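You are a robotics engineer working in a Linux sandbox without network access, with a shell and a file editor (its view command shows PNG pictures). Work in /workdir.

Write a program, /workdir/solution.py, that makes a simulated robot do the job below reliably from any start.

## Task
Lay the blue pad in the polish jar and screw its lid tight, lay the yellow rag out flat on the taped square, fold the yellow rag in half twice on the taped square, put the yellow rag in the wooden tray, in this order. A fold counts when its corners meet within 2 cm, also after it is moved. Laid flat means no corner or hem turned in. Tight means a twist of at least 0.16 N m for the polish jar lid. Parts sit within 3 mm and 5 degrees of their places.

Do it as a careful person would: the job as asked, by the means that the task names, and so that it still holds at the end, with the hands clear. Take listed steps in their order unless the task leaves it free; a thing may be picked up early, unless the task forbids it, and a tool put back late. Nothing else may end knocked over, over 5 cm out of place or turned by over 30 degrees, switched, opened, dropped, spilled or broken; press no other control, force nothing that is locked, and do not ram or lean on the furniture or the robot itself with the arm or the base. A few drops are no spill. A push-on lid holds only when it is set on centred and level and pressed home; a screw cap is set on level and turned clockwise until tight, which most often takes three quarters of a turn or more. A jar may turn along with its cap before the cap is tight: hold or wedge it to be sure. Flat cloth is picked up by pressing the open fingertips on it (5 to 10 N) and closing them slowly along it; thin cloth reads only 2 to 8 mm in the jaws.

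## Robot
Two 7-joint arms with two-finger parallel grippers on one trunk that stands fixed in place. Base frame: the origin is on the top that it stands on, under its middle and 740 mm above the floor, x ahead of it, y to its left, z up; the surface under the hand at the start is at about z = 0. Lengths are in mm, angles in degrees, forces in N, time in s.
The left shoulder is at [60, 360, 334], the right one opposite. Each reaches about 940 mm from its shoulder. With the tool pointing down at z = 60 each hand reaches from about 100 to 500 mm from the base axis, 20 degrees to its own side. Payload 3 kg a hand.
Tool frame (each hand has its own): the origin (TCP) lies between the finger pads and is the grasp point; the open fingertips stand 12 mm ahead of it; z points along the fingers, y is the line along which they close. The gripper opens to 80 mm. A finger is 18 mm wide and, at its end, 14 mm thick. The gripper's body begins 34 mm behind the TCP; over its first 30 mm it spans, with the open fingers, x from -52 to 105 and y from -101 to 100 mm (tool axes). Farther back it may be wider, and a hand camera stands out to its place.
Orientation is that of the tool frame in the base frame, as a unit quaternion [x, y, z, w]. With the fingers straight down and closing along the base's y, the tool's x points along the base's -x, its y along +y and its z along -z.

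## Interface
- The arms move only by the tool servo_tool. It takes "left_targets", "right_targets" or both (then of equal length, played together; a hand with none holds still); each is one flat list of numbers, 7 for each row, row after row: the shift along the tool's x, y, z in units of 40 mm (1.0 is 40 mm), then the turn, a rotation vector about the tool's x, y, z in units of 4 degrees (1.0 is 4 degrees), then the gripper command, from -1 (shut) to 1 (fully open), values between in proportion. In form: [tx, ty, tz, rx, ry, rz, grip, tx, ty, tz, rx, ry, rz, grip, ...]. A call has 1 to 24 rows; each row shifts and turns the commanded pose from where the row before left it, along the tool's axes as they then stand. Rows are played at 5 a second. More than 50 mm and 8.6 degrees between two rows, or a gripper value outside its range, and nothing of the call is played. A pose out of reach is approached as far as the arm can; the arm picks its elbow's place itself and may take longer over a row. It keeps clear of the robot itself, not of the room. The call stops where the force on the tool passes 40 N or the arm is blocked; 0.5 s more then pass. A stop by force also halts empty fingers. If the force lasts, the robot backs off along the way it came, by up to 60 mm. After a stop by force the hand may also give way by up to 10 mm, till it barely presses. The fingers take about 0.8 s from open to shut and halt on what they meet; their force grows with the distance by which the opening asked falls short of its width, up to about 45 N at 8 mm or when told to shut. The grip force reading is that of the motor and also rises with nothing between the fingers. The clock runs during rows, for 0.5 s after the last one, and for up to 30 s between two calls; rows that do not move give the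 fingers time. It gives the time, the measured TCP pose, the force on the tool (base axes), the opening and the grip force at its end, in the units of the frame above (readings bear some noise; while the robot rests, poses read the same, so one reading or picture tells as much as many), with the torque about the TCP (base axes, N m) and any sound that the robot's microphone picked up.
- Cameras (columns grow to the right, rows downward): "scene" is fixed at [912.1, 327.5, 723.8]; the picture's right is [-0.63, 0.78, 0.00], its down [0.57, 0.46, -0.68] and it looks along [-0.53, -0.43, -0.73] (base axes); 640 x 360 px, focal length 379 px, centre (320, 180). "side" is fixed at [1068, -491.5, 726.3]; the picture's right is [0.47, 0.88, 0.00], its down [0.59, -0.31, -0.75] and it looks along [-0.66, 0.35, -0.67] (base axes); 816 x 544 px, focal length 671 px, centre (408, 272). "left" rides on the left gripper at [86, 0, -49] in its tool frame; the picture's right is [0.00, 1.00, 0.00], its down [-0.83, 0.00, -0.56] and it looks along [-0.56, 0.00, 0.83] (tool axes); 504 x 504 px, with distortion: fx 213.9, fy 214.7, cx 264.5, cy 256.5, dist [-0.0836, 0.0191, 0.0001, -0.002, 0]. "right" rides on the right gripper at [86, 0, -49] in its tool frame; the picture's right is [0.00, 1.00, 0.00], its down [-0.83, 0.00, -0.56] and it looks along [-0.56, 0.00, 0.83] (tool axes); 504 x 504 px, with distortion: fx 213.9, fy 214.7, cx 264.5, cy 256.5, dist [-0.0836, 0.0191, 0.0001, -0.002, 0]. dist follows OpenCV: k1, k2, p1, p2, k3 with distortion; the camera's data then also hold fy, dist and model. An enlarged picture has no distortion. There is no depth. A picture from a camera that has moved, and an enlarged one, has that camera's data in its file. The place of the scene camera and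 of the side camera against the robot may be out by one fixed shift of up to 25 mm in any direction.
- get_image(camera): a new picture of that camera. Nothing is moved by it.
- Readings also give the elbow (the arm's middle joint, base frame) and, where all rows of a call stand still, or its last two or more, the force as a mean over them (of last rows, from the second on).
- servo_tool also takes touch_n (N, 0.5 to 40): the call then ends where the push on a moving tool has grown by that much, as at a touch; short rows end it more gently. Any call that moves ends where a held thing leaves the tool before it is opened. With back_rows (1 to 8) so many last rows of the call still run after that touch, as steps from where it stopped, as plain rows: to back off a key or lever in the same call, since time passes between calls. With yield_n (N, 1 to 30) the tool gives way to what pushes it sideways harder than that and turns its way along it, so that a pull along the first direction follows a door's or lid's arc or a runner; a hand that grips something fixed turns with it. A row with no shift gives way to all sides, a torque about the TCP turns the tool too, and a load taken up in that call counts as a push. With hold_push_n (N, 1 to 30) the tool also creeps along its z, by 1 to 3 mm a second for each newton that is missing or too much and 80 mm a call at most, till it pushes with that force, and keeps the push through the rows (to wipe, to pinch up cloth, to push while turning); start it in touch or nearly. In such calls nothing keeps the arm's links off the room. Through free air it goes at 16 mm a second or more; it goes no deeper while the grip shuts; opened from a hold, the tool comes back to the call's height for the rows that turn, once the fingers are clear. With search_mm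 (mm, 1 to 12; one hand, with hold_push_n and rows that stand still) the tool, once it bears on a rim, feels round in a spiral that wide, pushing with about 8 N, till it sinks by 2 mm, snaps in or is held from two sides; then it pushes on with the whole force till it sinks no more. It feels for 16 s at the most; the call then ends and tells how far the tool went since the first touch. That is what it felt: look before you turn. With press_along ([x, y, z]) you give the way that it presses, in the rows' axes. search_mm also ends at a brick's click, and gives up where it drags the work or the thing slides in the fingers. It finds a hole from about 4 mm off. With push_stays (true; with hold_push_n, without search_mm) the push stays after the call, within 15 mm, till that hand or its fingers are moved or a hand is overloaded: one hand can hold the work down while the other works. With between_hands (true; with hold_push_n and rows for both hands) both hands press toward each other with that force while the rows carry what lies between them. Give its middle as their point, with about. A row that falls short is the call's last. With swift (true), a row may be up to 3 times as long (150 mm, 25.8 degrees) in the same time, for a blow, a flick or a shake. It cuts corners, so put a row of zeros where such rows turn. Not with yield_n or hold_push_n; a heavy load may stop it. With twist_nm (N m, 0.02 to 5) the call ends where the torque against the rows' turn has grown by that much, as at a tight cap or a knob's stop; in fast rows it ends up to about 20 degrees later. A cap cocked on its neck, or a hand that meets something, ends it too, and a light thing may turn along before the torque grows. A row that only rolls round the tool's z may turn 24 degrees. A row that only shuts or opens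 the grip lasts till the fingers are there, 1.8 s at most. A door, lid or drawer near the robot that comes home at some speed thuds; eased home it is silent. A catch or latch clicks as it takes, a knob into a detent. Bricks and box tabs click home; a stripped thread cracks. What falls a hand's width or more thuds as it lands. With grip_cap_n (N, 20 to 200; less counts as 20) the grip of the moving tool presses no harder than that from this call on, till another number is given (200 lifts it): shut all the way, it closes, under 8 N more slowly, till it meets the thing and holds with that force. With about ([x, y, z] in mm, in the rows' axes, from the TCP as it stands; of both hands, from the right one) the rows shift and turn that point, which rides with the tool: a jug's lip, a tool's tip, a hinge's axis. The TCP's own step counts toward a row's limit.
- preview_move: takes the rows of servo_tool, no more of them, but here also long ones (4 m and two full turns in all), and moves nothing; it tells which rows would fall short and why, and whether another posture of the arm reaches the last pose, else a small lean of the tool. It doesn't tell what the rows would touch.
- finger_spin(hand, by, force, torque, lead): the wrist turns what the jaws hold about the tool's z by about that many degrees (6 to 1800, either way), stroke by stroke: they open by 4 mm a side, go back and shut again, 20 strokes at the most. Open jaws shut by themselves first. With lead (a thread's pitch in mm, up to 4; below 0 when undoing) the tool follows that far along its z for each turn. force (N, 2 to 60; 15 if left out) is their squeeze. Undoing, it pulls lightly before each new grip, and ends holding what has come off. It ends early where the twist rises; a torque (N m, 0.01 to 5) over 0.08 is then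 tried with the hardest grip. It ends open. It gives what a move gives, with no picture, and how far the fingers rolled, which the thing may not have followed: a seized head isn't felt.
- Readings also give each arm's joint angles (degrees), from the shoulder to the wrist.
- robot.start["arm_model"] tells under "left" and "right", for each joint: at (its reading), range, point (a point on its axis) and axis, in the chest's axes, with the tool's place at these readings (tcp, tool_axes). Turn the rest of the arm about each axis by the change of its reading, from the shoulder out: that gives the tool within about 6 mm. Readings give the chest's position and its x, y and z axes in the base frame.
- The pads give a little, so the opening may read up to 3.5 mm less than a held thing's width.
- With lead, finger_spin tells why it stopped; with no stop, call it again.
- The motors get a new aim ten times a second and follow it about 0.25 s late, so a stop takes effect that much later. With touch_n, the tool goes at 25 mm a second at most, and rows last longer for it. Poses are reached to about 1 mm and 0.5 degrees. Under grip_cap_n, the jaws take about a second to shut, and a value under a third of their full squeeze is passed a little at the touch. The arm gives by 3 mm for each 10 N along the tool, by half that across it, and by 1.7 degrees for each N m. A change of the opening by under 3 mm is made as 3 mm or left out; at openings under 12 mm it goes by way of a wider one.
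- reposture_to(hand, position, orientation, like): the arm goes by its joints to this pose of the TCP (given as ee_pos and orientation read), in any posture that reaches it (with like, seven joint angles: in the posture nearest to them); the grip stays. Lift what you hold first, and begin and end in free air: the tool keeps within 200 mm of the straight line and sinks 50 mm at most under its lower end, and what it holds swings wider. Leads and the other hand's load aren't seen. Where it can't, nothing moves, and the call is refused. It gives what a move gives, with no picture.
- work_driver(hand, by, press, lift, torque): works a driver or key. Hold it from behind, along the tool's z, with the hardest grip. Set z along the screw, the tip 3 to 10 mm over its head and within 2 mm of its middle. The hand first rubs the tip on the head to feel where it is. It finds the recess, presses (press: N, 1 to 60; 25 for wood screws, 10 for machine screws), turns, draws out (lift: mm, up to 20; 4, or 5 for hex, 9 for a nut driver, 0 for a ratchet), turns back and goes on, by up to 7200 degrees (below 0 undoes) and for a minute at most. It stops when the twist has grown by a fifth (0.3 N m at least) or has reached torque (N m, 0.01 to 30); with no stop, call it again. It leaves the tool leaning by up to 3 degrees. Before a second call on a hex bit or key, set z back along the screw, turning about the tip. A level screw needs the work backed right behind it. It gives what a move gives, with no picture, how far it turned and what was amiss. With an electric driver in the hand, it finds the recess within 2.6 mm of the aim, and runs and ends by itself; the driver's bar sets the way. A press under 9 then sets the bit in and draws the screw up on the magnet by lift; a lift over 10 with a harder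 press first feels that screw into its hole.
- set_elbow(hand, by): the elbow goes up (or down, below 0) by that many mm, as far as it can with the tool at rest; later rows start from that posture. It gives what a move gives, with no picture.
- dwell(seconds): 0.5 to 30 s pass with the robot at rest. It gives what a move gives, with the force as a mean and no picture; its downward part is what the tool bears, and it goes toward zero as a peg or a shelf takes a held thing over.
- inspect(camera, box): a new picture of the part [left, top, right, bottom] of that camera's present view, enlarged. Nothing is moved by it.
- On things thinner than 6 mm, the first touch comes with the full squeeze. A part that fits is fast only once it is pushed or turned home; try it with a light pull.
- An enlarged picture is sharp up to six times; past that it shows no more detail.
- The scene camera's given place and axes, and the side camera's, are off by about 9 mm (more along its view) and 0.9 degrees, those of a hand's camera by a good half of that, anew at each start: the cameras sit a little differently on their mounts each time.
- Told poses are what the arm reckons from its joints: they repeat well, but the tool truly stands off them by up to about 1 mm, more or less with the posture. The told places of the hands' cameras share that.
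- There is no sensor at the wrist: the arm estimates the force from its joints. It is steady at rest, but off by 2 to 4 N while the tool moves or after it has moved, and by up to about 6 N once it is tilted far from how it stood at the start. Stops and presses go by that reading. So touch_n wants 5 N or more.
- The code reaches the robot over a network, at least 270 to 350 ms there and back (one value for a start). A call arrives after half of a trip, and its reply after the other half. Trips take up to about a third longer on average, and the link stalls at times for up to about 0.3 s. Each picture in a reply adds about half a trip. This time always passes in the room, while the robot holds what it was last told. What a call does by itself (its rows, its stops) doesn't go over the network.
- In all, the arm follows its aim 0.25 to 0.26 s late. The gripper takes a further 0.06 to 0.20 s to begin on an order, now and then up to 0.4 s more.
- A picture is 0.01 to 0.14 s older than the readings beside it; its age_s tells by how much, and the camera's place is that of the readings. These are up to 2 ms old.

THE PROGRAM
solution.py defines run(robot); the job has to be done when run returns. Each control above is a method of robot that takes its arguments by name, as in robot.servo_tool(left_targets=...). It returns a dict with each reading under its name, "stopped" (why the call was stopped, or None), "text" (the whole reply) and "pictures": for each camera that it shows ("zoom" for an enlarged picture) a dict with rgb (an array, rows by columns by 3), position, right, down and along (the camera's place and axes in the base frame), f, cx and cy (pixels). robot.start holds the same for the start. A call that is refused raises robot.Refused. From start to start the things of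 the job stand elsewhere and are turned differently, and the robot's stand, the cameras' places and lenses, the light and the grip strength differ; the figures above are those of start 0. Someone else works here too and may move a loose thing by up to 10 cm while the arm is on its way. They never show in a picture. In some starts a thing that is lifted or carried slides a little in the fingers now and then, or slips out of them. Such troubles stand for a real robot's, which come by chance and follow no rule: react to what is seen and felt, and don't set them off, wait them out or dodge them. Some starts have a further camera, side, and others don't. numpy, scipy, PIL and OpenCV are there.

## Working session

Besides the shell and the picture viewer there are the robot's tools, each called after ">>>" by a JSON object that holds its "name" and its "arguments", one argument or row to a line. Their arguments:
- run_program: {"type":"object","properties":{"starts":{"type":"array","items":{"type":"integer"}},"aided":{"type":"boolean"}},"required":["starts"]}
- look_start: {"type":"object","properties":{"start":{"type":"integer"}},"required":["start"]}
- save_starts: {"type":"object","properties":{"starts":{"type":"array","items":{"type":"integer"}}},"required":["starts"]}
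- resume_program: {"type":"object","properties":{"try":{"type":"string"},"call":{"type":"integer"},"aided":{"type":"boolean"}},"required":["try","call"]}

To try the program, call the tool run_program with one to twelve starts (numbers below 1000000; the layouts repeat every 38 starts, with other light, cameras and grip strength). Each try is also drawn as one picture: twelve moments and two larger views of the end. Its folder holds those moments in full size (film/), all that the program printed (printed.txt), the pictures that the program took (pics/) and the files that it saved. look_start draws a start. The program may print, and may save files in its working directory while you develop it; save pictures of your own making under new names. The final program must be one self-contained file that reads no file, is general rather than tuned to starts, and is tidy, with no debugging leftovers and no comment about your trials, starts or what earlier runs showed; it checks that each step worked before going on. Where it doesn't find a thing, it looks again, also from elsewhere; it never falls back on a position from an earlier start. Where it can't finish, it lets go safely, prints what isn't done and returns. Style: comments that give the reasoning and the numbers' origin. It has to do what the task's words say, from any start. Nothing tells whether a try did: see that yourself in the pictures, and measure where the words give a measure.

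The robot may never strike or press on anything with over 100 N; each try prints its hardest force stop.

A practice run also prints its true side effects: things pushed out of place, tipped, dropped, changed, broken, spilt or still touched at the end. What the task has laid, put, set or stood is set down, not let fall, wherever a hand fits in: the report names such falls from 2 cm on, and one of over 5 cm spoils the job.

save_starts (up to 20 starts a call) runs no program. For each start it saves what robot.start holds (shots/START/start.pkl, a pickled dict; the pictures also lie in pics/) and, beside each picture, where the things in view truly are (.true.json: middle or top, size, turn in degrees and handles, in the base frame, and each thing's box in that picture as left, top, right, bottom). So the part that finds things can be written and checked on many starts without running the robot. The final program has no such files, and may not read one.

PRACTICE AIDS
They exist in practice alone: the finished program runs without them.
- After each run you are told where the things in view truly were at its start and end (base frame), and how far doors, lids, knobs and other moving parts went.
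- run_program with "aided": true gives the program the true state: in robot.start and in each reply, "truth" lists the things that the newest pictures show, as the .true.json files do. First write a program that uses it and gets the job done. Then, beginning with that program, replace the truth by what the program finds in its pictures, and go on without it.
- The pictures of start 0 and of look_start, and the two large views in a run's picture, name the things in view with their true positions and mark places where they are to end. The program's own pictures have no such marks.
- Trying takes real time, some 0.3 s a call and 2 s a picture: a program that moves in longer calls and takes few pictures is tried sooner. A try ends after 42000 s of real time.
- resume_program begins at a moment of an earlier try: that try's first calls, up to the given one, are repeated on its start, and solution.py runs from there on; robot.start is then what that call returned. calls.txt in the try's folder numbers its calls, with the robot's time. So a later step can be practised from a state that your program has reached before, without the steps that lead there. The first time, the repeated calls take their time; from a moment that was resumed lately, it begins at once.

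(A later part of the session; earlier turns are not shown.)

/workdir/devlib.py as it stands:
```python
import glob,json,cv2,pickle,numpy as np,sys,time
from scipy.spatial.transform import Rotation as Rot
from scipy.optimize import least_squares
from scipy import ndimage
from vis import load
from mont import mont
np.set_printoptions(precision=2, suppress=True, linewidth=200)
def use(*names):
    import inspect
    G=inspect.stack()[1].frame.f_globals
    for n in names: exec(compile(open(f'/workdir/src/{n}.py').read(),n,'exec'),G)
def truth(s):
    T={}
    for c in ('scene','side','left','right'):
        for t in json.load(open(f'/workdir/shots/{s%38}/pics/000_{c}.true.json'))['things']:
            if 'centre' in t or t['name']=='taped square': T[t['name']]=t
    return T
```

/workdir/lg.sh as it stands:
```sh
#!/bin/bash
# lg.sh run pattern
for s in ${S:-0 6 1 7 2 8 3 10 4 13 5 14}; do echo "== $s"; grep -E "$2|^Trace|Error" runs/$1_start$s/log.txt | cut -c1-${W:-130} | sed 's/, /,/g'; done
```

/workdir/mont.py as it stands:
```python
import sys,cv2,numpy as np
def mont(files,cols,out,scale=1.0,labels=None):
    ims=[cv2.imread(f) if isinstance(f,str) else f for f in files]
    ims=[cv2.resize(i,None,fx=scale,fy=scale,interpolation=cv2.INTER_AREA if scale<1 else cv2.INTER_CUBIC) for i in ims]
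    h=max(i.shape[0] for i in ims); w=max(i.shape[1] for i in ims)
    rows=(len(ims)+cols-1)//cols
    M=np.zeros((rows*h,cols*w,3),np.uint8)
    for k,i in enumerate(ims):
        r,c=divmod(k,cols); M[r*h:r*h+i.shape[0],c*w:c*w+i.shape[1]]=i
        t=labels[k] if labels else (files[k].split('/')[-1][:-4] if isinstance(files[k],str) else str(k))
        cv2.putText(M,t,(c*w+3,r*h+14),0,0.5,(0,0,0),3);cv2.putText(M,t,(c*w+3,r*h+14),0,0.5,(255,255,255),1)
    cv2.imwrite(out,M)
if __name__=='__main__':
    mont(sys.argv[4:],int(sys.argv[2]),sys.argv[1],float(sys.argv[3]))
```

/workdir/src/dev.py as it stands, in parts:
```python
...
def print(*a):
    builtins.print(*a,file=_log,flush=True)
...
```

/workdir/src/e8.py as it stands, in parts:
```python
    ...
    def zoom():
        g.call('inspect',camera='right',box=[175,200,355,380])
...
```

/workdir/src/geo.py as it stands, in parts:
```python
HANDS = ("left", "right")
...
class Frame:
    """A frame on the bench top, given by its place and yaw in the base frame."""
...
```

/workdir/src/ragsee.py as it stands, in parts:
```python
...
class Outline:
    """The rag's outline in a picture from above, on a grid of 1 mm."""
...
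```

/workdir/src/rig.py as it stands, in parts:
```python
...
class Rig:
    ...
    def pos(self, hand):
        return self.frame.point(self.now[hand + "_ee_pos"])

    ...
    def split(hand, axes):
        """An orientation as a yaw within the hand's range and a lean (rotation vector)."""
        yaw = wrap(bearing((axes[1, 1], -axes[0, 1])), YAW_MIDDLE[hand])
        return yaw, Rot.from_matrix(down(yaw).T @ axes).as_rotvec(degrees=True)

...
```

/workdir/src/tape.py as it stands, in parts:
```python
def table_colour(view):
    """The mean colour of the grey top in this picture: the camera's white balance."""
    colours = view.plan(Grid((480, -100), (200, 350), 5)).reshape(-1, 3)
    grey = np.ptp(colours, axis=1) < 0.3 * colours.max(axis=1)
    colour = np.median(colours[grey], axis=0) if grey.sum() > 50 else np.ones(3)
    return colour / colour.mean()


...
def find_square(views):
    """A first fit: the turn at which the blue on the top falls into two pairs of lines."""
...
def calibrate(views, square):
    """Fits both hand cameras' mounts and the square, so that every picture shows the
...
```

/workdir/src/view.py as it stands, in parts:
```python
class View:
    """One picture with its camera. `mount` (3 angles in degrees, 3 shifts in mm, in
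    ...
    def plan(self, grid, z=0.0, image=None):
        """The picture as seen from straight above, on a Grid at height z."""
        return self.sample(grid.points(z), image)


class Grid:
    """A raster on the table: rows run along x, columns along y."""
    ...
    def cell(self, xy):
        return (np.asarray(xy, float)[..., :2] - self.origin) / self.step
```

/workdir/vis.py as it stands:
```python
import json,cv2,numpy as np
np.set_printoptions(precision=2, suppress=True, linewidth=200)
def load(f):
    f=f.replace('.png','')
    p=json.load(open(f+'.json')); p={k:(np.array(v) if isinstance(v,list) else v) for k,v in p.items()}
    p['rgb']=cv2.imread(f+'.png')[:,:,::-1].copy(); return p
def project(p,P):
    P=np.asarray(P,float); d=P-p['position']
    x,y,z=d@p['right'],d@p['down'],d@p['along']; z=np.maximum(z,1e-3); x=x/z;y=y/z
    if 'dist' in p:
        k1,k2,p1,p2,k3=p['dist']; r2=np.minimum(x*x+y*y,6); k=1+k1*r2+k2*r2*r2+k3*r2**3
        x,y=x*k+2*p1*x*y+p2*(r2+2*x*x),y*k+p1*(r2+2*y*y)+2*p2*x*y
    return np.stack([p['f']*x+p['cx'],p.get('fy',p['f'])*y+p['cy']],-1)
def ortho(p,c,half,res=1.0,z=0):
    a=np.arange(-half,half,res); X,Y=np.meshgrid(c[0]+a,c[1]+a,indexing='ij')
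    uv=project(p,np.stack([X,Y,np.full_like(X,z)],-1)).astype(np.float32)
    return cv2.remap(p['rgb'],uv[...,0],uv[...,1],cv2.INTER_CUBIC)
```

View /tmp/a.png

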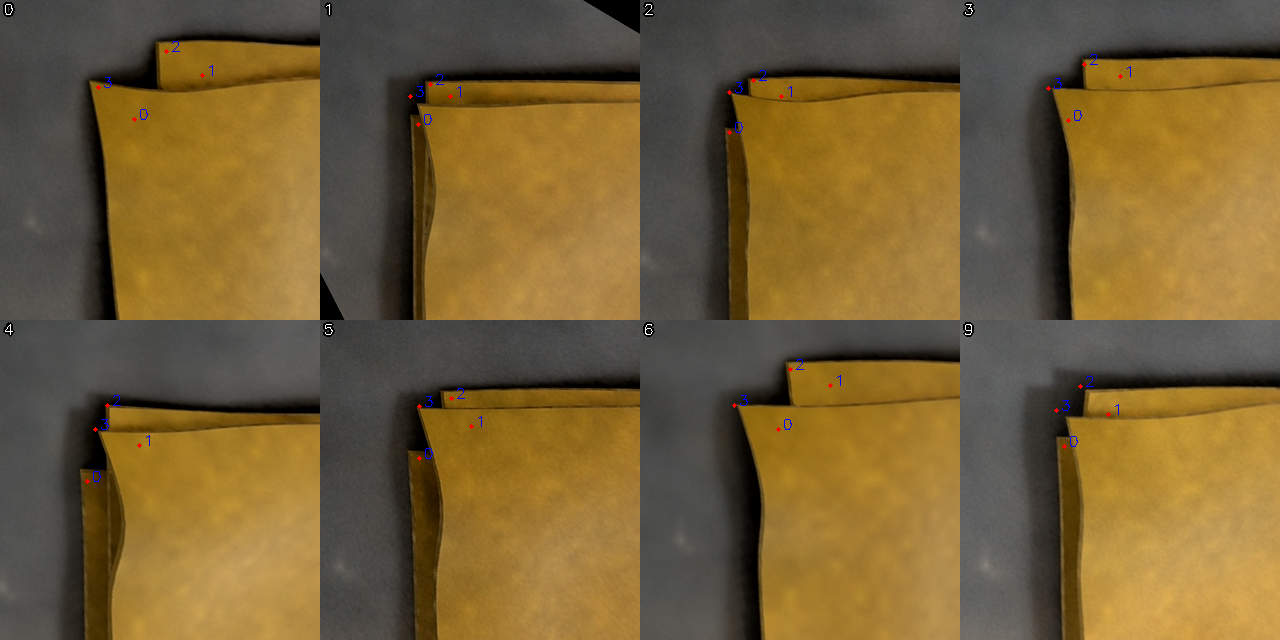

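```bash
cd /workdir && S="0 1 2 3 4 5 6 7 8 10 13 14" W=120 ./lg.sh 034 "^VAR|hang1|half|^ *F1|^ *H1" | head -50; grep -n "zt\|leg(" runs/034_start0/solution.py | tail -12
```

```text
== 0
VAR 0 w1 48 sh 0 wc 48 bias 0
F1 hang [[674,-241,29],[663,-216,35],[297,-219,29],[298,-231,27]] top 195.0 [28,12,376,366,378,365]
F1 laid [[674,-239,2],[665,-230,1],[293,-232,1],[296,-241,1]] top 27.0 [13,9,378,372,381,369]
F1 free [[674,-240,3],[665,-230,1],[293,-232,1],[296,-241,1]] top 17.0 [14,9,378,372,381,369]
  F1 u[9,0,-372,-369] v[-10,0,-1,-10] max 381
== 1
VAR 1 w1 48 sh -3 wc 48 bias 0
F1 hang [[673,-250,30],[664,-217,32],[293,-231,27],[303,-245,30]] top 195.0 [34,17,370,371,380,362]
F1 laid [[677,-238,3],[667,-233,1],[292,-234,1],[302,-238,3]] top 28.0 [11,11,375,375,385,365]
F1 free [[677,-238,3],[667,-234,1],[292,-234,1],[302,-238,3]] top 17.0 [11,11,375,375,385,365]
  F1 u[10,0,-375,-365] v[-4,0,0,-4] max 385
Traceback (most recent call last):
== 2
VAR 2 w1 48 sh 3 wc 56 bias 0
F1 hang [[693,-232,86],[638,-196,1],[271,-218,34],[323,-220,28]] top 193.0 [107,52,375,369,425,317]
F1 laid [[691,-184,1],[637,-273,1],[265,-220,1],[318,-236,1]] top 26.0 [104,55,377,376,428,321]
F1 free [[690,-187,1],[637,-273,1],[267,-222,1],[319,-237,1]] top 18.0 [101,54,374,373,424,320]
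== 3
VAR 3 w1 48 sh 0 wc 56 bias 0
F1 hang [[672,-245,28],[660,-211,30],[295,-225,28],[299,-241,30]] top 194.0 [36,17,373,365,378,362]
F1 laid [[675,-238,2],[666,-229,1],[294,-232,1],[298,-240,3]] top 26.0 [13,9,377,372,381,368]
F1 free [[675,-238,2],[666,-229,1],[294,-232,1],[298,-240,3]] top 16.0 [13,9,377,372,381,368]
  F1 u[9,0,-372,-368] v[-9,0,-1,-9] max 381
== 4
VAR 0 w1 48 sh -3 wc 48 bias 3
F1 hang [[674,-249,31],[665,-218,33],[295,-226,26],[300,-233,27]] top 195.0 [32,9,374,370,380,365]
F1 laid [[674,-240,3],[667,-234,1],[292,-233,5],[297,-239,4]] top 27.0 [9,8,377,375,382,370]
F1 free [[674,-240,3],[667,-234,1],[292,-233,5],[297,-239,4]] top 16.0 [9,8,377,375,382,370]
  F1 u[7,0,-375,-370] v[-6,0,0,-6] max 382
== 5
VAR 1 w1 48 sh 3 wc 48 bias 3
F1 hang [[639,-180,1],[669,-219,83],[322,-232,28],[279,-253,37]] top 195.0 [96,49,369,352,322,394]
F1 laid [[646,-291,1],[683,-169,1],[323,-231,1],[273,-232,5]] top 26.0 [127,50,378,365,329,415]
F1 free [[646,-291,1],[684,-171,1],[323,-231,1],[273,-233,5]] top 18.0 [126,50,378,366,329,416]
== 6
VAR 2 w1 56 sh 0 wc 56 bias 3
F1 hang [[683,-233,46],[665,-217,28],[295,-222,21],[306,-231,23]] top 190.0 [30,14,378,370,389,359]
F1 laid [[682,-220,3],[668,-232,1],[292,-235,1],[304,-240,2]] top 26.0 [19,13,379,376,390,364]
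F1 free [[681,-220,3],[667,-232,1],[292,-235,1],[304,-240,2]] top 14.0 [19,13,378,375,389,363]
  F1 u[14,0,-375,-363] v[12,0,8,3] max 389
== 7
VAR 3 w1 56 sh -3 wc 56 bias 3
F1 hang [[671,-240,26],[662,-212,29],[294,-222,24],[299,-229,25]] top 192.0 [30,9,372,368,377,363]
F1 laid [[672,-239,3],[665,-232,1],[292,-234,1],[295,-240,3]] top 26.0 [10,7,377,373,380,370]
F1 free [[672,-239,2],[665,-232,1],[292,-234,1],[295,-240,3]] top 16.0 [10,7,377,373,380,370]
  F1 u[7,0,-373,-370] v[-7,0,-1,-7] max 380
== 8
VAR 0 w1 56 sh 3 wc 48 bias -3
F1 hang [[672,-238,25],[658,-210,30],[293,-228,23],[296,-232,24]] top 192.0 [32,5,376,366,379,363]
617:    def leg(x,z,r=0,share=0,**k):
621:    g.follow([dict(right=(at(pr,L+25+dz),),left=(at(pl,L+25),),step=25),leg(x0+88,L+36,step=25,rest=3)])
623:    assert g.follow([leg(x0,L+28,step=48),leg(x0+35,L-5,step=49),leg(x0+80,L-26,step=49),leg(x0+L+32,zend+8,roll,1,step=25),leg(x0+L+60,zend,roll,1,step=12)]),'lay'
645:    def leg(x,z,r=0,share=0,**k):
649:    g.follow([dict(right=(at(pr,L+35+dz),),left=(at(pl,L+35),),step=25),leg(x0+88,L+50,step=25,rest=3)])
651:    assert g.follow([leg(x0,L+28,step=48),leg(x0+35,L-5,step=49),leg(x0+80,L-26,step=49),leg(x0+L+32,zend+8,roll,1,step=25),leg(x0+L+60,zend,roll,1,step=12)]),'lay'
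678:def tow(g,t,slide,ins,zt):
694:            legs.append(dict(right=(at(x,30+(zt-30)*max(0,2*s-1)),down(bearing(x-tr)+90))))
695:    else: legs=[Q(-38,zt,step=15)]
696:    assert g.follow(legs+[Q(40,zt,step=18)]); K=corners(g); stage(g,'  wall',at(tc-way*112,40),200)
698:    assert g.follow([Q(120,(zt+45)/2,step=18),Q(end-12,44,step=18),Q(end,32,step=8)])
749:    g.follow([leg(P,60),leg(P,24,step=15),leg(P,16,step=4),leg(P,12.3,step=1.5),leg(Q,12.3,step=5,rest=1),leg(Q,20,step=4),leg(Q,70)])
```

```bash
cd /workdir && S="5 6 7 8 9 11 12" W=150 ./lg.sh 035 "^VAR|pick|taut|laid|cut|true \[" | cut -c1-140 | head -75; grep -n "servo" runs/035_start7/calls.txt | head -12 | tr '\n' ';'
```

```text
== 5
VAR zr=60 slack=2 w1=52 inset=9 pull=36 ins=33 zt=80
  true [[99,-26,1],[66,55,1],[15,99,24],[-146,-85,2]] sides[70,246,252,87] top 62 open 0.29
   pick l w2.5 r w2.0
    cut 47 stopped in row 6 (left hand): the force on the tool changed by as much as was asked; the commanded pose now li
  taut 306 [ 1. -6.  3.] [-0.  7.  0.] 2.2 2.0
  laid 2.2 2.0
  true [[185,-167,1],[186,163,1],[-186,175,1],[-192,-158,1]] sides[372,333,377,330] top 5 open 0.99
    cut 67 stopped in row 24 (right hand): the force on the tool passed its limit at 40 N (the readings are from after th
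  true [[184,-167,1],[186,163,1],[-185,175,1],[-193,-157,1]] sides[371,332,377,330] top 5 open 0.99
    cut 78 stopped in row 24 (right hand): the force on the tool passed its limit at 40 N (the readings are from after th
  true [[184,-167,1],[186,163,1],[-186,174,1],[-193,-158,1]] sides[372,332,377,330] top 5 open 0.99
   pick l w2.5 r w2.5
== 6
VAR zr=28 slack=6 w1=56 inset=7 pull=32 ins=33 zt=80
  true [[98,-27,1],[65,54,1],[15,98,24],[-147,-86,2]] sides[70,246,252,87] top 62 open 0.29
   pick l w3.7 r w2.2
    cut 53 stopped in row 24 (right hand): the force on the tool changed by as much as was asked; the commanded pose now 
  taut 294 [-1. -4. -0.] [-0.  3.  1.] 3.7 2.2
  laid 3.7 2.2
  true [[163,-179,1],[159,154,1],[-178,156,29],[-200,-152,1]] sides[338,310,364,333] top 29 open 0.92
    cut 74 stopped in row 24 (right hand): the force on the tool passed its limit at 40 N (the readings are from after th
  true [[163,-179,1],[159,154,1],[-192,157,19],[-211,-164,1]] sides[351,322,374,333] top 19 open 0.95
    cut 83 stopped in row 24 (right hand): the force on the tool passed its limit at 40 N (the readings are from after th
  true [[163,-179,1],[159,154,1],[-204,164,5],[-212,-165,1]] sides[363,329,375,333] top 8 open 0.97
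   pick l w2.5 r w2.8
== 7
VAR zr=45 slack=6 w1=52 inset=7 pull=32 ins=33 zt=80
  true [[100,-28,1],[67,53,1],[17,97,24],[-145,-87,2]] sides[70,246,252,87] top 62 open 0.29
   pick l w4.1 r w2.9
  taut 380 [ 0.  1. -1.] [-3.  1. -1.] 0.0 2.9
  laid 0.0 2.9
  true [[160,-146,1],[122,-231,1],[99,-156,5],[-182,-187,1]] sides[79,283,344,93] top 48 open 0.30
Traceback (most recent call last):
AttributeError: 'NoneType' object has no attribute 'values'
== 8
VAR zr=60 slack=6 w1=56 inset=9 pull=32 ins=28 zt=80
  true [[99,-26,1],[65,54,1],[15,98,24],[-146,-86,2]] sides[70,246,252,87] top 62 open 0.29
   pick l w3.1 r w2.2
    cut 38 stopped in row 24 (left hand): the force on the tool changed by as much as was asked; the commanded pose now l
  taut 293 [ 0. -3.  0.] [-1.  3.  0.] 3.1 2.2
  laid 3.1 2.2
  true [[185,-162,1],[167,170,1],[-176,167,28],[-191,-156,1]] sides[344,325,376,332] top 28 open 0.94
  true [[185,-162,1],[167,169,1],[-185,165,7],[-192,-169,1]] sides[352,334,377,331] top 15 open 0.98
  true [[185,-162,1],[167,169,1],[-196,167,2],[-192,-170,1]] sides[363,337,377,331] top 8 open 0.98
   pick l w0.0 r w2.5
   pick l w0.0
   pick l w2.5
    cut 158 reach
    cut 159 reach
    cut 161 reach
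    cut 163 reach
    cut 165 reach
== 9
VAR zr=28 slack=6 w1=52 inset=9 pull=36 ins=28 zt=80
  true [[99,-27,1],[66,54,1],[16,98,24],[-146,-86,2]] sides[70,246,252,87] top 62 open 0.29
   pick l w3.4 r w2.9
    cut 51 stopped in row 24 (right hand): the force on the tool changed by as much as was asked; the commanded pose now 
  taut 294 [-2. -3.  1.] [-1.  4.  0.] 3.2 2.9
  laid 3.4 2.9
  true [[171,-163,1],[156,170,2],[-183,157,29],[-189,-158,1]] sides[340,316,360,333] top 29 open 0.92
    cut 73 stopped in row 24 (right hand): the force on the tool passed its limit at 40 N (the readings are from after th
  true [[170,-162,1],[159,168,2],[-192,173,23],[-207,-155,1]] sides[352,329,377,330] top 23 open 0.96
    cut 83 stopped in row 24 (right hand): the force on the tool passed its limit at 40 N (the readings are from after th
  true [[170,-162,1],[159,168,2],[-199,177,7],[-207,-156,1]] sides[358,333,377,330] top 13 open 0.97
   pick l w2.7 r w2.9
== 11
VAR zr=45 slack=6 w1=56 inset=7 pull=36 ins=28 zt=80
  true [[100,-27,1],[67,54,1],[17,98,24],[-145,-87,2]] sides[70,246,252,87] top 62 open 0.29
   pick l w3.8 r w2.2
  taut 381 [0. 1. 0.] [1. 1. 0.] 0.0 2.2
  laid 0.0 2.2
  true [[160,-171,2],[276,-32,-4],[111,-224,1],[-178,-161,1]] sides[254,295,338,181] top 40 open 0.47
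Traceback (most recent call last):
AttributeError: 'NoneType' object has no attribute 'values'
1:1 1.7 s servo_tool;4:4 6.0 s servo_tool;7:7 10.0 s servo_tool;10:10 15.0 s servo_tool;12:12 19.5 s servo_tool;13:13 20.8 s servo_tool;14:14 32.9 s servo_tool;15:15 34.4 s servo_tool;16:16 39.2 s servo_tool;17:17 44.9 s servo_tool;18:18 46.7 s servo_tool;19:19 50.6 s servo_tool;
```

```bash
cd /workdir && for r in 030 031 032 033 034; do for d in runs/${r}_start*; do echo "$r $(basename $d | cut -d_ -f2) $(grep -iE 'taut|stretch' $d/log.txt | head -1| cut -c1-70)"; done; done | awk '{printf "%s | ", $0} END{print ""}' | cut -c1-2500; python - <<'E'
import json
for s in range(38):
    import pickle
    d=pickle.load(open(f'/workdir/shots/{s}/start.pkl','rb'))
    if s==0: print([k for k in d if k not in('pictures',)])
E
```

```text
030 start0  | 030 start1  | 030 start10  | 030 start13  | 030 start14  | 030 start2  | 030 start3  | 030 start4  | 030 start5  | 030 start6  | 030 start7  | 030 start8  | 031 start0  | 031 start1  | 031 start10  | 031 start13  | 031 start14  | 031 start2  | 031 start3  | 031 start4  | 031 start5  | 031 start6  | 031 start7  | 031 start8  | 032 start0  | 032 start1  | 032 start10  | 032 start13  | 032 start14  | 032 start2  | 032 start3  | 032 start4  | 032 start5  | 032 start6  | 032 start7  | 032 start8  | 033 start0  | 033 start1  | 033 start10  | 033 start13  | 033 start14  | 033 start2  | 033 start3  | 033 start4  | 033 start5  | 033 start6  | 033 start7  | 033 start8  | 034 start0  | 034 start1  | 034 start10  | 034 start13  | 034 start14  | 034 start2  | 034 start3  | 034 start4  | 034 start5  | 034 start6  | 034 start7  | 034 start8  | 
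['stopped', 'text', 'time', 'left_ee_pos', 'left_orientation', 'left_force', 'left_moment', 'left_width', 'left_finger_force', 'left_joint angles', 'left_elbow', 'right_ee_pos', 'right_orientation', 'right_force', 'right_moment', 'right_width', 'right_finger_force', 'right_joint angles', 'right_elbow', 'chest position', 'chest axes', 'arm_model']
```

```bash
cd /workdir && sed -n '700,775p' runs/034_start0/solution.py | cut -c1-210; grep -n "^def flatten\|^def spread\|^def lay" runs/034_start0/solution.py; head -12 runs/034_start7/log.txt | cut -c1-170
```

```text
    g.move(right=(at(tc-[10,0],200),down(0,30),80)); C=corners(g)
    print('  TRAY',offs(C,way),rel(C[1:2],tc,way),C[:,2].tolist()); return C,way
def foldB(g,C,w1,sh=0,roll=0):
    C=C[:,:2]; n=(C[2]+C[3])/2; f=(C[0]+C[1])/2; u=unit(f-n); v=np.array([-u[1],u[0]]); a=bearing(u); n=n+14*u+sh*v; f=f-14*u+sh*v
    pinch4(g,{'left':(n,a,0,w1,None),'right':(f,a+180,0,w1,None)},6,8,'P1')
    hf=length(f-n)/2; m=np.array([480,-90.])
    g.follow([dict(right=(at(f,200),),left=(at(n,200),),step=25),dict(right=(at([480+hf,-140],200),down(180)),left=(at([480-hf,-140],200),down(0)),step=25)])
    return lay2(g,{'right':(m+[hf,0],down(180),0),'left':(m-[hf,0],down(0),0)},np.array([0,1.]),230,173,roll,'F1',22)
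def fold2e(g,C,inset,bias,d0=8,d1=30,wg=44,wc=42,h=30,zc=25,hi=14):
    u=unit(C[0]+C[1]-C[2]-C[3]); v=np.array([-u[1],u[0]]); a=bearing(v); mid=C.mean(0)+u*bias
    cre=mid+v*(165.5-inset); hem=mid+v*(hi+3.5)
    print('  F1',offs(at2(C),u))
    go(g,[dict(right=(at(hem-v*60,130),down(a),wg),left=(at(cre+v*60,130),down(a+180),wc))]); g.move(right=(at(hem,85),),left=(at(cre,60),))
    P=pinch3(g,{'left':(cre,a+180,0,wc,None)},5,8,'PC')
    q=length(cre-hem); pl=P['left'][0]; back=q-np.sqrt(q*q-(h*.8)**2); out=['wc%.1f'%g.width('left')]
    def rep(tag):
        K=corners(g); out.append('%s %d/%d f%d n%d sk%d'%(tag,376-length(K[0]-K[3]),372-length(K[1]-K[2]),(K[1]-K[0])[:2]@u,(K[3]-K[2])[:2]@u,(K[2]+K[3]-K[0]-K[1])[:2]@v/2)); return K
    both=lambda d,z,w=None,**k:dict(left=(pl+at(v*d,h),),right=(at(hem+v*(back+d),z),None,w),**k)
    g.follow([both(0,85,step=8),both(d0,85,step=8,rest=1)]); K=rep('seed'); d=d0+d1
    g.follow([both(d0,zc,step=15),both(d,zc,step=6,rest=1)]); rep('guide')
    g.follow([both(d+2*(i+1),zc,w) for i,w in enumerate((32,20,0))]+[dict(right=(None,),rest=3)]); d+=6
    rep('w%.1f'%g.width('right')); print('  G',' | '.join(out))
    dz=-12
    pr=at(hem+v*(d+back*.2),55+dz); pl=at(pl[:2]+v*d,55)
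    g.follow([dict(right=(pr,),left=(pl,),step=10,rest=1)])
    return layfold2(g,pr,pl,167,dz)
def at2(C): return np.column_stack([C[:,:2],np.zeros(len(C))])
def campose(p,hgt,yaw,pitch):
    R=down(yaw,pitch); a=R@np.array([-.559,0,.829]); return np.asarray(p,float)-a*hgt/-a[2]-R@np.array([86,0,-49.]),R
def jarpics(g):
    T={t['name']:t for t in g.robot.start['truth']}
    g.move(left=(*campose([540,160,0],330,0,30),80)); g.robot.get_image(camera='left')
    for n,z in (('polish jar',110),('blue polish pad',100),('polish jar lid',100)):
        c=np.array(T[n]['centre'],float); g.move(left=(at(c,z),down(-90)))
        V=View(g.robot.get_image(camera='left')['pictures']['left']); p=V.project(c); r=55*214/length(c-V.pos)
        g.robot.inspect(camera='left',box=[int(x) for x in np.clip([p[0]-r,p[1]-r,p[0]+r,p[1]+r],0,503)])
def flatten3(g,var,zr=60):
    c=np.array([334,-226.]); d=np.array([1,1])/2**.5
    p,yaw,w,iy=[(c+36*d,45,44,25),(c+45*d,45,56,32),(c+12*d,45,60,9),(c+[42,13],90,48,13)][var]; sep=298-iy
    g.move(left=(at([500,60],200),down(-160),60),right=(at([380,-240],200),down(yaw),w))
    pinch4(g,{'right':(p,yaw,0,w,None),'left':(np.array([484,-48.]),-160,0,60,None)},3.5,8,'P0')
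    both=lambda x,z,tilt=0,**kw: dict(right=(np.array([x,-140-sep/2+(iy-18)/2,z]),turn((0,1,0),-tilt)@down(yaw)),left=(np.array([x,-140+sep/2+(iy-18)/2,z]),turn((0,1,0),-tilt)@down(-45)),**kw)
    assert g.follow([dict(right=(g.aim['right'][0]+[15,0,50],),left=(g.aim['left'][0]+[0,0,50],),step=25),dict(right=(at([600,-265],370),down(yaw)),left=(at([600,-15],370),down(-45)),step=35),both(600,370,step=
      both(750,370,25,step=30,rest=2),both(750,300,25,step=25,rest=1),both(640,290,step=25),both(374,zr+20,step=30),both(352,zr,step=10)])
    g.follow([dict(right=(None,None,60),left=(None,None,60),rest=3),dict(right=(g.aim['right'][0]+[40,0,60],),left=(g.aim['left'][0]+[0,0,60],)),
       dict(right=(at([330,-290],120),down(0),0),left=(at([330,10],120),down(0),0))])
    C=stage(g,'ROUGH',half=270)[:,:2]; S=np.array([480,-140.])
    P={'left':C[2]+[22,-22],'right':C[3]+[22,22]}; Q={'left':S+[-188+22,166-22+3],'right':S+[-188+22,-166+22-3]}
    leg=lambda X,z,**k:dict({h:(at(X[h],z),) for h in HANDS},**k)
    g.follow([leg(P,60),leg(P,24,step=15),leg(P,16,step=4),leg(P,12.3,step=1.5),leg(Q,12.3,step=5,rest=1),leg(Q,20,step=4),leg(Q,70)])
    g.follow([dict(right=(at([520,-300],200),down(110),50),left=(at([330,20],200),down(0),50)),dict(right=(at([650,-160],120),down(180)),left=(at([300,-120],120),down(0)))])
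    return stage(g,'FLAT',half=270)
def foldC(g,C,w1,sh=0,roll=0):
    C=C[:,:2]; n=(C[2]+C[3])/2; f=(C[0]+C[1])/2; u=unit(f-n); v=np.array([-u[1],u[0]]); a=bearing(u); n=n+14*u+sh*v; f=f-14*u+sh*v
    pinch4(g,{'left':(n,a,0,w1,None),'right':(f,a+180,0,w1,None)},6,8,'P1')
    hf=length(f-n)/2; m=np.array([480,-90.])
    g.follow([dict(right=(at(f,200),),left=(at(n,200),),step=25),dict(right=(at([480+hf,-140],200),down(180)),left=(at([480-hf,-140],200),down(0)),step=25)])
    return lay2(g,{'right':(m+[hf,0],down(180),0),'left':(m-[hf,0],down(0),0)},np.array([0,1.]),230,173-(w1-40)/3,roll,'F1',22)
def main(robot):
    g=Rig(robot); s=start_no()
    k=[0,1,2,3,4,5,6,7,8,10,13,14].index(s); V=k%4; w1=(48,56)[k//6]; sh=(0,-3,3)[k%3]; wc=(48,56)[k//2%2]; bias=(0,3,-3)[k//4]
    print('VAR',V,'w1',w1,'sh',sh,'wc',wc,'bias',bias)
    robot.dwell(seconds=10)
    C=foldC(g,flatten3(g,V),w1,sh)[:,:2]
    if max(length(C[0]-C[1]),length(C[2]-C[3]))>30: return
    u=unit(C[0]+C[1]-C[2]-C[3])
    t=fold2e(g,C,9,bias+((C[0]+C[3]-C[1]-C[2])@u)/4,wc=wc)
    if np.ptp(np.array(t['own_corners'])[:,:2],axis=0).max()<70 or 'mock' in os.getcwd(): tow(g,t,0,44,80)
445:def spread(t):
447:def lay(g,base,way,total,L,var,zend):
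455:def flatten(g,e,zr=60,sep=280):
508:def lay2(g,base,way,total,L,rl,tag,zend=24):
521:def flatten2(g,zr=60,sep=280):
615:def layfold(g,pr,pl,L,roll=30):
643:def layfold2(g,pr,pl,L,dz,roll=30):
736:def flatten3(g,var,zr=60):
VAR 3 w1 56 sh -3 wc 56 bias 3
   P0 down r z-0.1 F0.7 l z-0.6 F4.2
   P0 held r w2.4 l w9.9
ROUGH [[664,-326,1],[669,5,1],[312,26,1],[291,-301,1]] top 14.0 [331, 328, 374, 358, 498, 486]
FLAT [[660,-316,1],[657,14,1],[288,23,1],[289,-308,2]] top 6.0 [330, 331, 371, 369, 503, 489]
   P1 down l z-0.2 F4.2 r z0.0 F2.7
   P1 held l w6.4 r w2.7
F1 hang [[671,-240,26],[662,-212,29],[294,-222,24],[299,-229,25]] top 192.0 [30, 9, 372, 368, 377, 363]
 lay 87 l z22.3 F-0.9 w2.7 g22.2 r z23.0 F0.0 w2.7 g21.9  
F1 laid [[672,-239,3],[665,-232,1],[292,-234,1],[295,-240,3]] top 26.0 [10, 7, 377, 373, 380, 370]
F1 free [[672,-239,2],[665,-232,1],[292,-234,1],[295,-240,3]] top 16.0 [10, 7, 377, 373, 380, 370]
  F1 u[7,0,-373,-370] v[-7,0,-1,-7] max 380
```

```bash
cd /workdir && cut -c1-150 runs/035_start12/log.txt | sed -n '6,26p'; python - <<'E'
import pickle,json,numpy as np
d=pickle.load(open('/workdir/shots/0/start.pkl','rb'))
print([j['range'] for j in d['arm_model']['left']['joints']] if 'joints' in d['arm_model']['left'] else d['arm_model']['left'])
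import sys; sys.path.insert(0,'/workdir')
from devlib import truth
out=[]
for s in range(38):
    T=truth(s); b=T['polish board']; j=T['polish jar']; sq=T['taped square']
    a=np.radians(b['yaw']); R=np.array([[np.cos(a),np.sin(a)],[-np.sin(a),np.cos(a)]]); l=R@(np.array(j['centre'][:2])-b['centre'][:2])
    c=sq.get('top') or sq.get('centre')
    out.append((s,(np.array(b['size'][:2])/2-abs(l)).min().round(),round(j['centre'][1]-c[1]),round(j['centre'][0]-c[0])))
print(b['size']); print(' '.join('%d:%d,y%d,x%d'%o for o in out))
E
```

```text
   pick l w3.6 r w2.3
    cut 55 stopped in row 6 (right hand): the force on the tool changed by as much as was asked; the commanded pose now l
  taut 306 [ 0. -6.  1.] [-1.  5. -1.] 4.2 2.3
  laid 3.8 2.3
SEEN t69 [[171,151],[-193,172],[-192,-157],[163,-174]] sides [365,329,355,325] bulge [6,8,2,5] A119.2
  true [[165,-177,1],[172,155,1],[-195,170,9],[-194,-154,1]] sides[367,324,360,332] top 19 open 0.97
smooth
    cut 75 stopped in row 24 (left hand): the force on the tool passed its limit at 40 N (the readings are from after the
SEEN t79 [[170,152],[-191,172],[-205,-156],[162,-175]] sides [362,328,367,327] bulge [6,5,3,6] A122.1
  true [[165,-177,1],[172,155,1],[-196,174,1],[-208,-159,1]] sides[368,333,373,332] top 8 open 0.99
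smooth
    cut 85 stopped in row 24 (right hand): the force on the tool passed its limit at 40 N (the readings are from after th
SEEN t89 [[171,150],[-189,171],[-205,-155],[162,-175]] sides [361,326,368,325] bulge [7,4,5,6] A122.1
  true [[165,-177,1],[172,155,1],[-195,174,1],[-207,-159,1]] sides[367,333,372,332] top 9 open 0.99
   pick l w2.3 r w2.3
  hang1 half far[9,-29] near[5,-4] z[24,28,25,23] top 191 
    cut 121 reach
SEEN t121 [[182,68],[-196,62],[-174,-99],[186,-98]] sides [378,162,360,166] bulge [69,70,70,2] A56.4
  true half far[7,-8] near[5,-8] z[2,1,1,1] top 14
  crease [-7. 57.] hem [  6. -82.] yaw 90.2 formula[-4,59][-3,-80]
    cut 123 reach
{'at': [14.23, -4.35, 7.31, 127.54, 0.64, 56.74, 21.11], 'range': [[-164.0, 164.0], [-99.0, 99.0], [-164.0, 164.0], [6.0, 174.0], [-164.0, 164.0], [-33.0, 179.0], [-209.0, 119.0]], 'point': [[60.0, 360.0, 0.0], [60.0, 360.0, 0.0], [36.7, 365.9, 315.1], [113.3, 335.7, 321.3], [454.6, 202.5, 180.0], [454.6, 202.5, 180.0], [536.8, 170.7, 73.0]], 'axis': [[0.0, 0.0, -1.0], [0.2459, 0.9693, 0.0], [0.0736, -0.0187, -0.9971], [0.3668, 0.9302, 0.0097], [-0.7801, 0.302, 0.5479], [0.3612, 0.9325, 0.0003], [-0.0008, 0.0, 1.0]], 'slides': [False, False, False, False, False, False, False], 'tcp': [536.9, 170.7, -27.0], 'tool_axes': [[-1.0, 0.0011, -0.0008], [0.0011, 1.0, 0.0], [0.0008, 0.0, -1.0]]}
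[230.0, 80.0, 12.0]
0:36,y328,x-13 1:35,y333,x-53 2:34,y315,x-19 3:36,y307,x-29 4:34,y327,x-56 5:35,y320,x-20 6:36,y288,x-15 7:35,y319,x-47 8:35,y331,x-53 9:34,y326,x3 10:35,y308,x23 11:34,y310,x17 12:35,y334,x-3 13:-17,y234,x149 14:34,y316,x-34 15:35,y333,x-42 16:35,y298,x-3 17:35,y283,x-10 18:35,y291,x2 19:35,y314,x2 20:35,y326,x-55 21:35,y327,x-37 22:35,y305,x-22 23:35,y317,x-22 24:35,y324,x-36 25:36,y306,x-9 26:35,y290,x-20 27:35,y301,x2 28:35,y320,x-27 29:35,y319,x-45 30:35,y300,x-32 31:35,y301,x-18 32:35,y323,x15 33:35,y300,x25 34:35,y293,x-15 35:35,y294,x-12 36:35,y308,x-36 37:35,y303,x5
```

```bash
cd /workdir && cat t_rag.py | head -30; cat vis.py | head -20; ls runs/035_start2/pics | grep -v json | tr '\n' ' '; python -c "
import cv2,glob
for f in sorted(glob.glob('runs/035_start2/pics/*zoom.png')): print(cv2.imread(f).shape)"; ls runs/035_start2/pics | grep true | head -3
```

```text
from devlib import *
use('geo','view','tape','ragsee')
C=pickle.load(open('/tmp/cal8.pkl','rb'))
for s in (1,2,6):
  for f in sorted(glob.glob(f'runs/010_start{s}/pics/*_right.png'))[1:4]:
    m,W=C[s]; v=View(load(f),m['right']); v.rgb/=W['right'].astype(np.float32)
    o=Outline(v,Grid((480,-140),260)); print(s,o.corners.tolist(),o.area,[o.middle(i,10) for i in (1,)])
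import json,cv2,numpy as np
np.set_printoptions(precision=2, suppress=True, linewidth=200)
def load(f):
    f=f.replace('.png','')
    p=json.load(open(f+'.json')); p={k:(np.array(v) if isinstance(v,list) else v) for k,v in p.items()}
    p['rgb']=cv2.imread(f+'.png')[:,:,::-1].copy(); return p
def project(p,P):
    P=np.asarray(P,float); d=P-p['position']
    x,y,z=d@p['right'],d@p['down'],d@p['along']; z=np.maximum(z,1e-3); x=x/z;y=y/z
    if 'dist' in p:
        k1,k2,p1,p2,k3=p['dist']; r2=np.minimum(x*x+y*y,6); k=1+k1*r2+k2*r2*r2+k3*r2**3
        x,y=x*k+2*p1*x*y+p2*(r2+2*x*x),y*k+p1*(r2+2*y*y)+2*p2*x*y
    return np.stack([p['f']*x+p['cx'],p.get('fy',p['f'])*y+p['cy']],-1)
def ortho(p,c,half,res=1.0,z=0):
    a=np.arange(-half,half,res); X,Y=np.meshgrid(c[0]+a,c[1]+a,indexing='ij')
    uv=project(p,np.stack([X,Y,np.full_like(X,z)],-1)).astype(np.float32)
    return cv2.remap(p['rgb'],uv[...,0],uv[...,1],cv2.INTER_CUBIC)
000_left.png 000_right.png 000_scene.png 000_side.png 002_left.png 003_right.png 006_left.png 007_right.png 009_left.png 010_right.png 013_right.png 030_right.png 034_right.png 039_right.png 048_right.png 053_right.png 060_right.png 062_right.png 065_right.png 067_right.png 072_right.png 075_right.png 078_right.png 079_zoom.png 085_right.png 091_right.png 093_right.png 096_right.png 097_zoom.png (504, 504, 3)
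(504, 504, 3)
```

```bash
cd /workdir && cat > mk_looks.py <<'E'
"""Calibrated 'look' views of a run with the true corners from its log -> /tmp/looks_RUN.pkl"""
from devlib import *
import re,os
use('head','const','geo','view','tape','ragsee')
run=sys.argv[1]; out=[]
for d in sorted(glob.glob(f'runs/{run}_start*')):
    s=int(d.split('start')[-1])
    F={h:sorted(glob.glob(f'{d}/pics/*_{h}.png')) for h in HANDS}
    views={h:[View(load(f)) for f in F[h][:4]] for h in HANDS}
    white={h:np.median([table_colour(v) for v in views[h]],axis=0).astype('f4') for h in HANDS}
    for h in HANDS:
        for v in views[h]: v.rgb/=white[h]
    mounts,sq,err=calibrate(views,find_square(views['left']+views['right'])); fr=Frame(sq.centre,sq.yaw)
    print(s,len(err),np.median(abs(err)).round(2),np.percentile(abs(err),90).round(2),(sq.offsets[:2]+sq.offsets[2:]).round(1))
    L=open(d+'/log.txt').read().split('\n'); T=[L[i+1] for i,l in enumerate(L) if l.startswith('SEEN')]
    k=0
    for f in F['right'][4:]:
        v=View(load(f),mounts['right'],fr); v.rgb/=white['right']
        if v.pos[2]>300 and abs(v.told_pos[0])<10 and -100<v.told_pos[1]<0 and k<len(T): tag=T[k]; k+=1
        elif v.pos[2]>300: tag='other'
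        else: continue
        out.append((s,f,tag,v.__dict__))
pickle.dump(out,open(f'/tmp/looks_{run}.pkl','wb')); print(len(out))
E
python mk_looks.py 035; cat > /tmp/v.py <<'E'
import sys; sys.path.insert(0,'/workdir')
from devlib import *
use('head','const','geo','view','tape','ragsee')
D=pickle.load(open('/tmp/looks_035.pkl','rb')); ims=[];L=[]
for s,f,tag,d in D:
    if (s,f[-13:-10]) in ((2,'030'),(0,'030'),(3,'034'),(9,'034')) or (s in(0,3,9) and 'open 0.9' in tag and ',29]' in tag):
        v=View.__new__(View); v.__dict__=d; G=Grid((0,0),230); o=Outline(v,G)
        im=v.plan(G,2).clip(0,255).astype('u1')[:,:,::-1].copy()
        for p in G.cell(o.points)[::3].astype(int): im[p[0],p[1]]=(0,0,255)
        ims.append(im); L.append(f'{s} {f[-13:-10]}')
mont(ims[:3],3,'/tmp/a.png',1.0,L)
E
python /tmp/v.py
```

```text
0 748 0.2 0.53 [390.4 397.9]
1 749 0.14 0.38 [389.1 396.8]
11 703 0.12 0.32 [390.3 397.9]
12 703 0.17 0.41 [389.5 397.5]
2 758 0.2 0.54 [390.1 397.9]
3 796 0.18 0.46 [389.3 395.9]
4 759 0.11 0.29 [390.2 398.3]
5 705 0.21 0.58 [391.  398.4]
6 728 0.2 0.41 [388.9 396.3]
7 719 0.15 0.37 [389.1 397.2]
8 732 0.18 0.46 [390.8 397.5]
9 629 0.11 0.29 [390. 398.]
93
```

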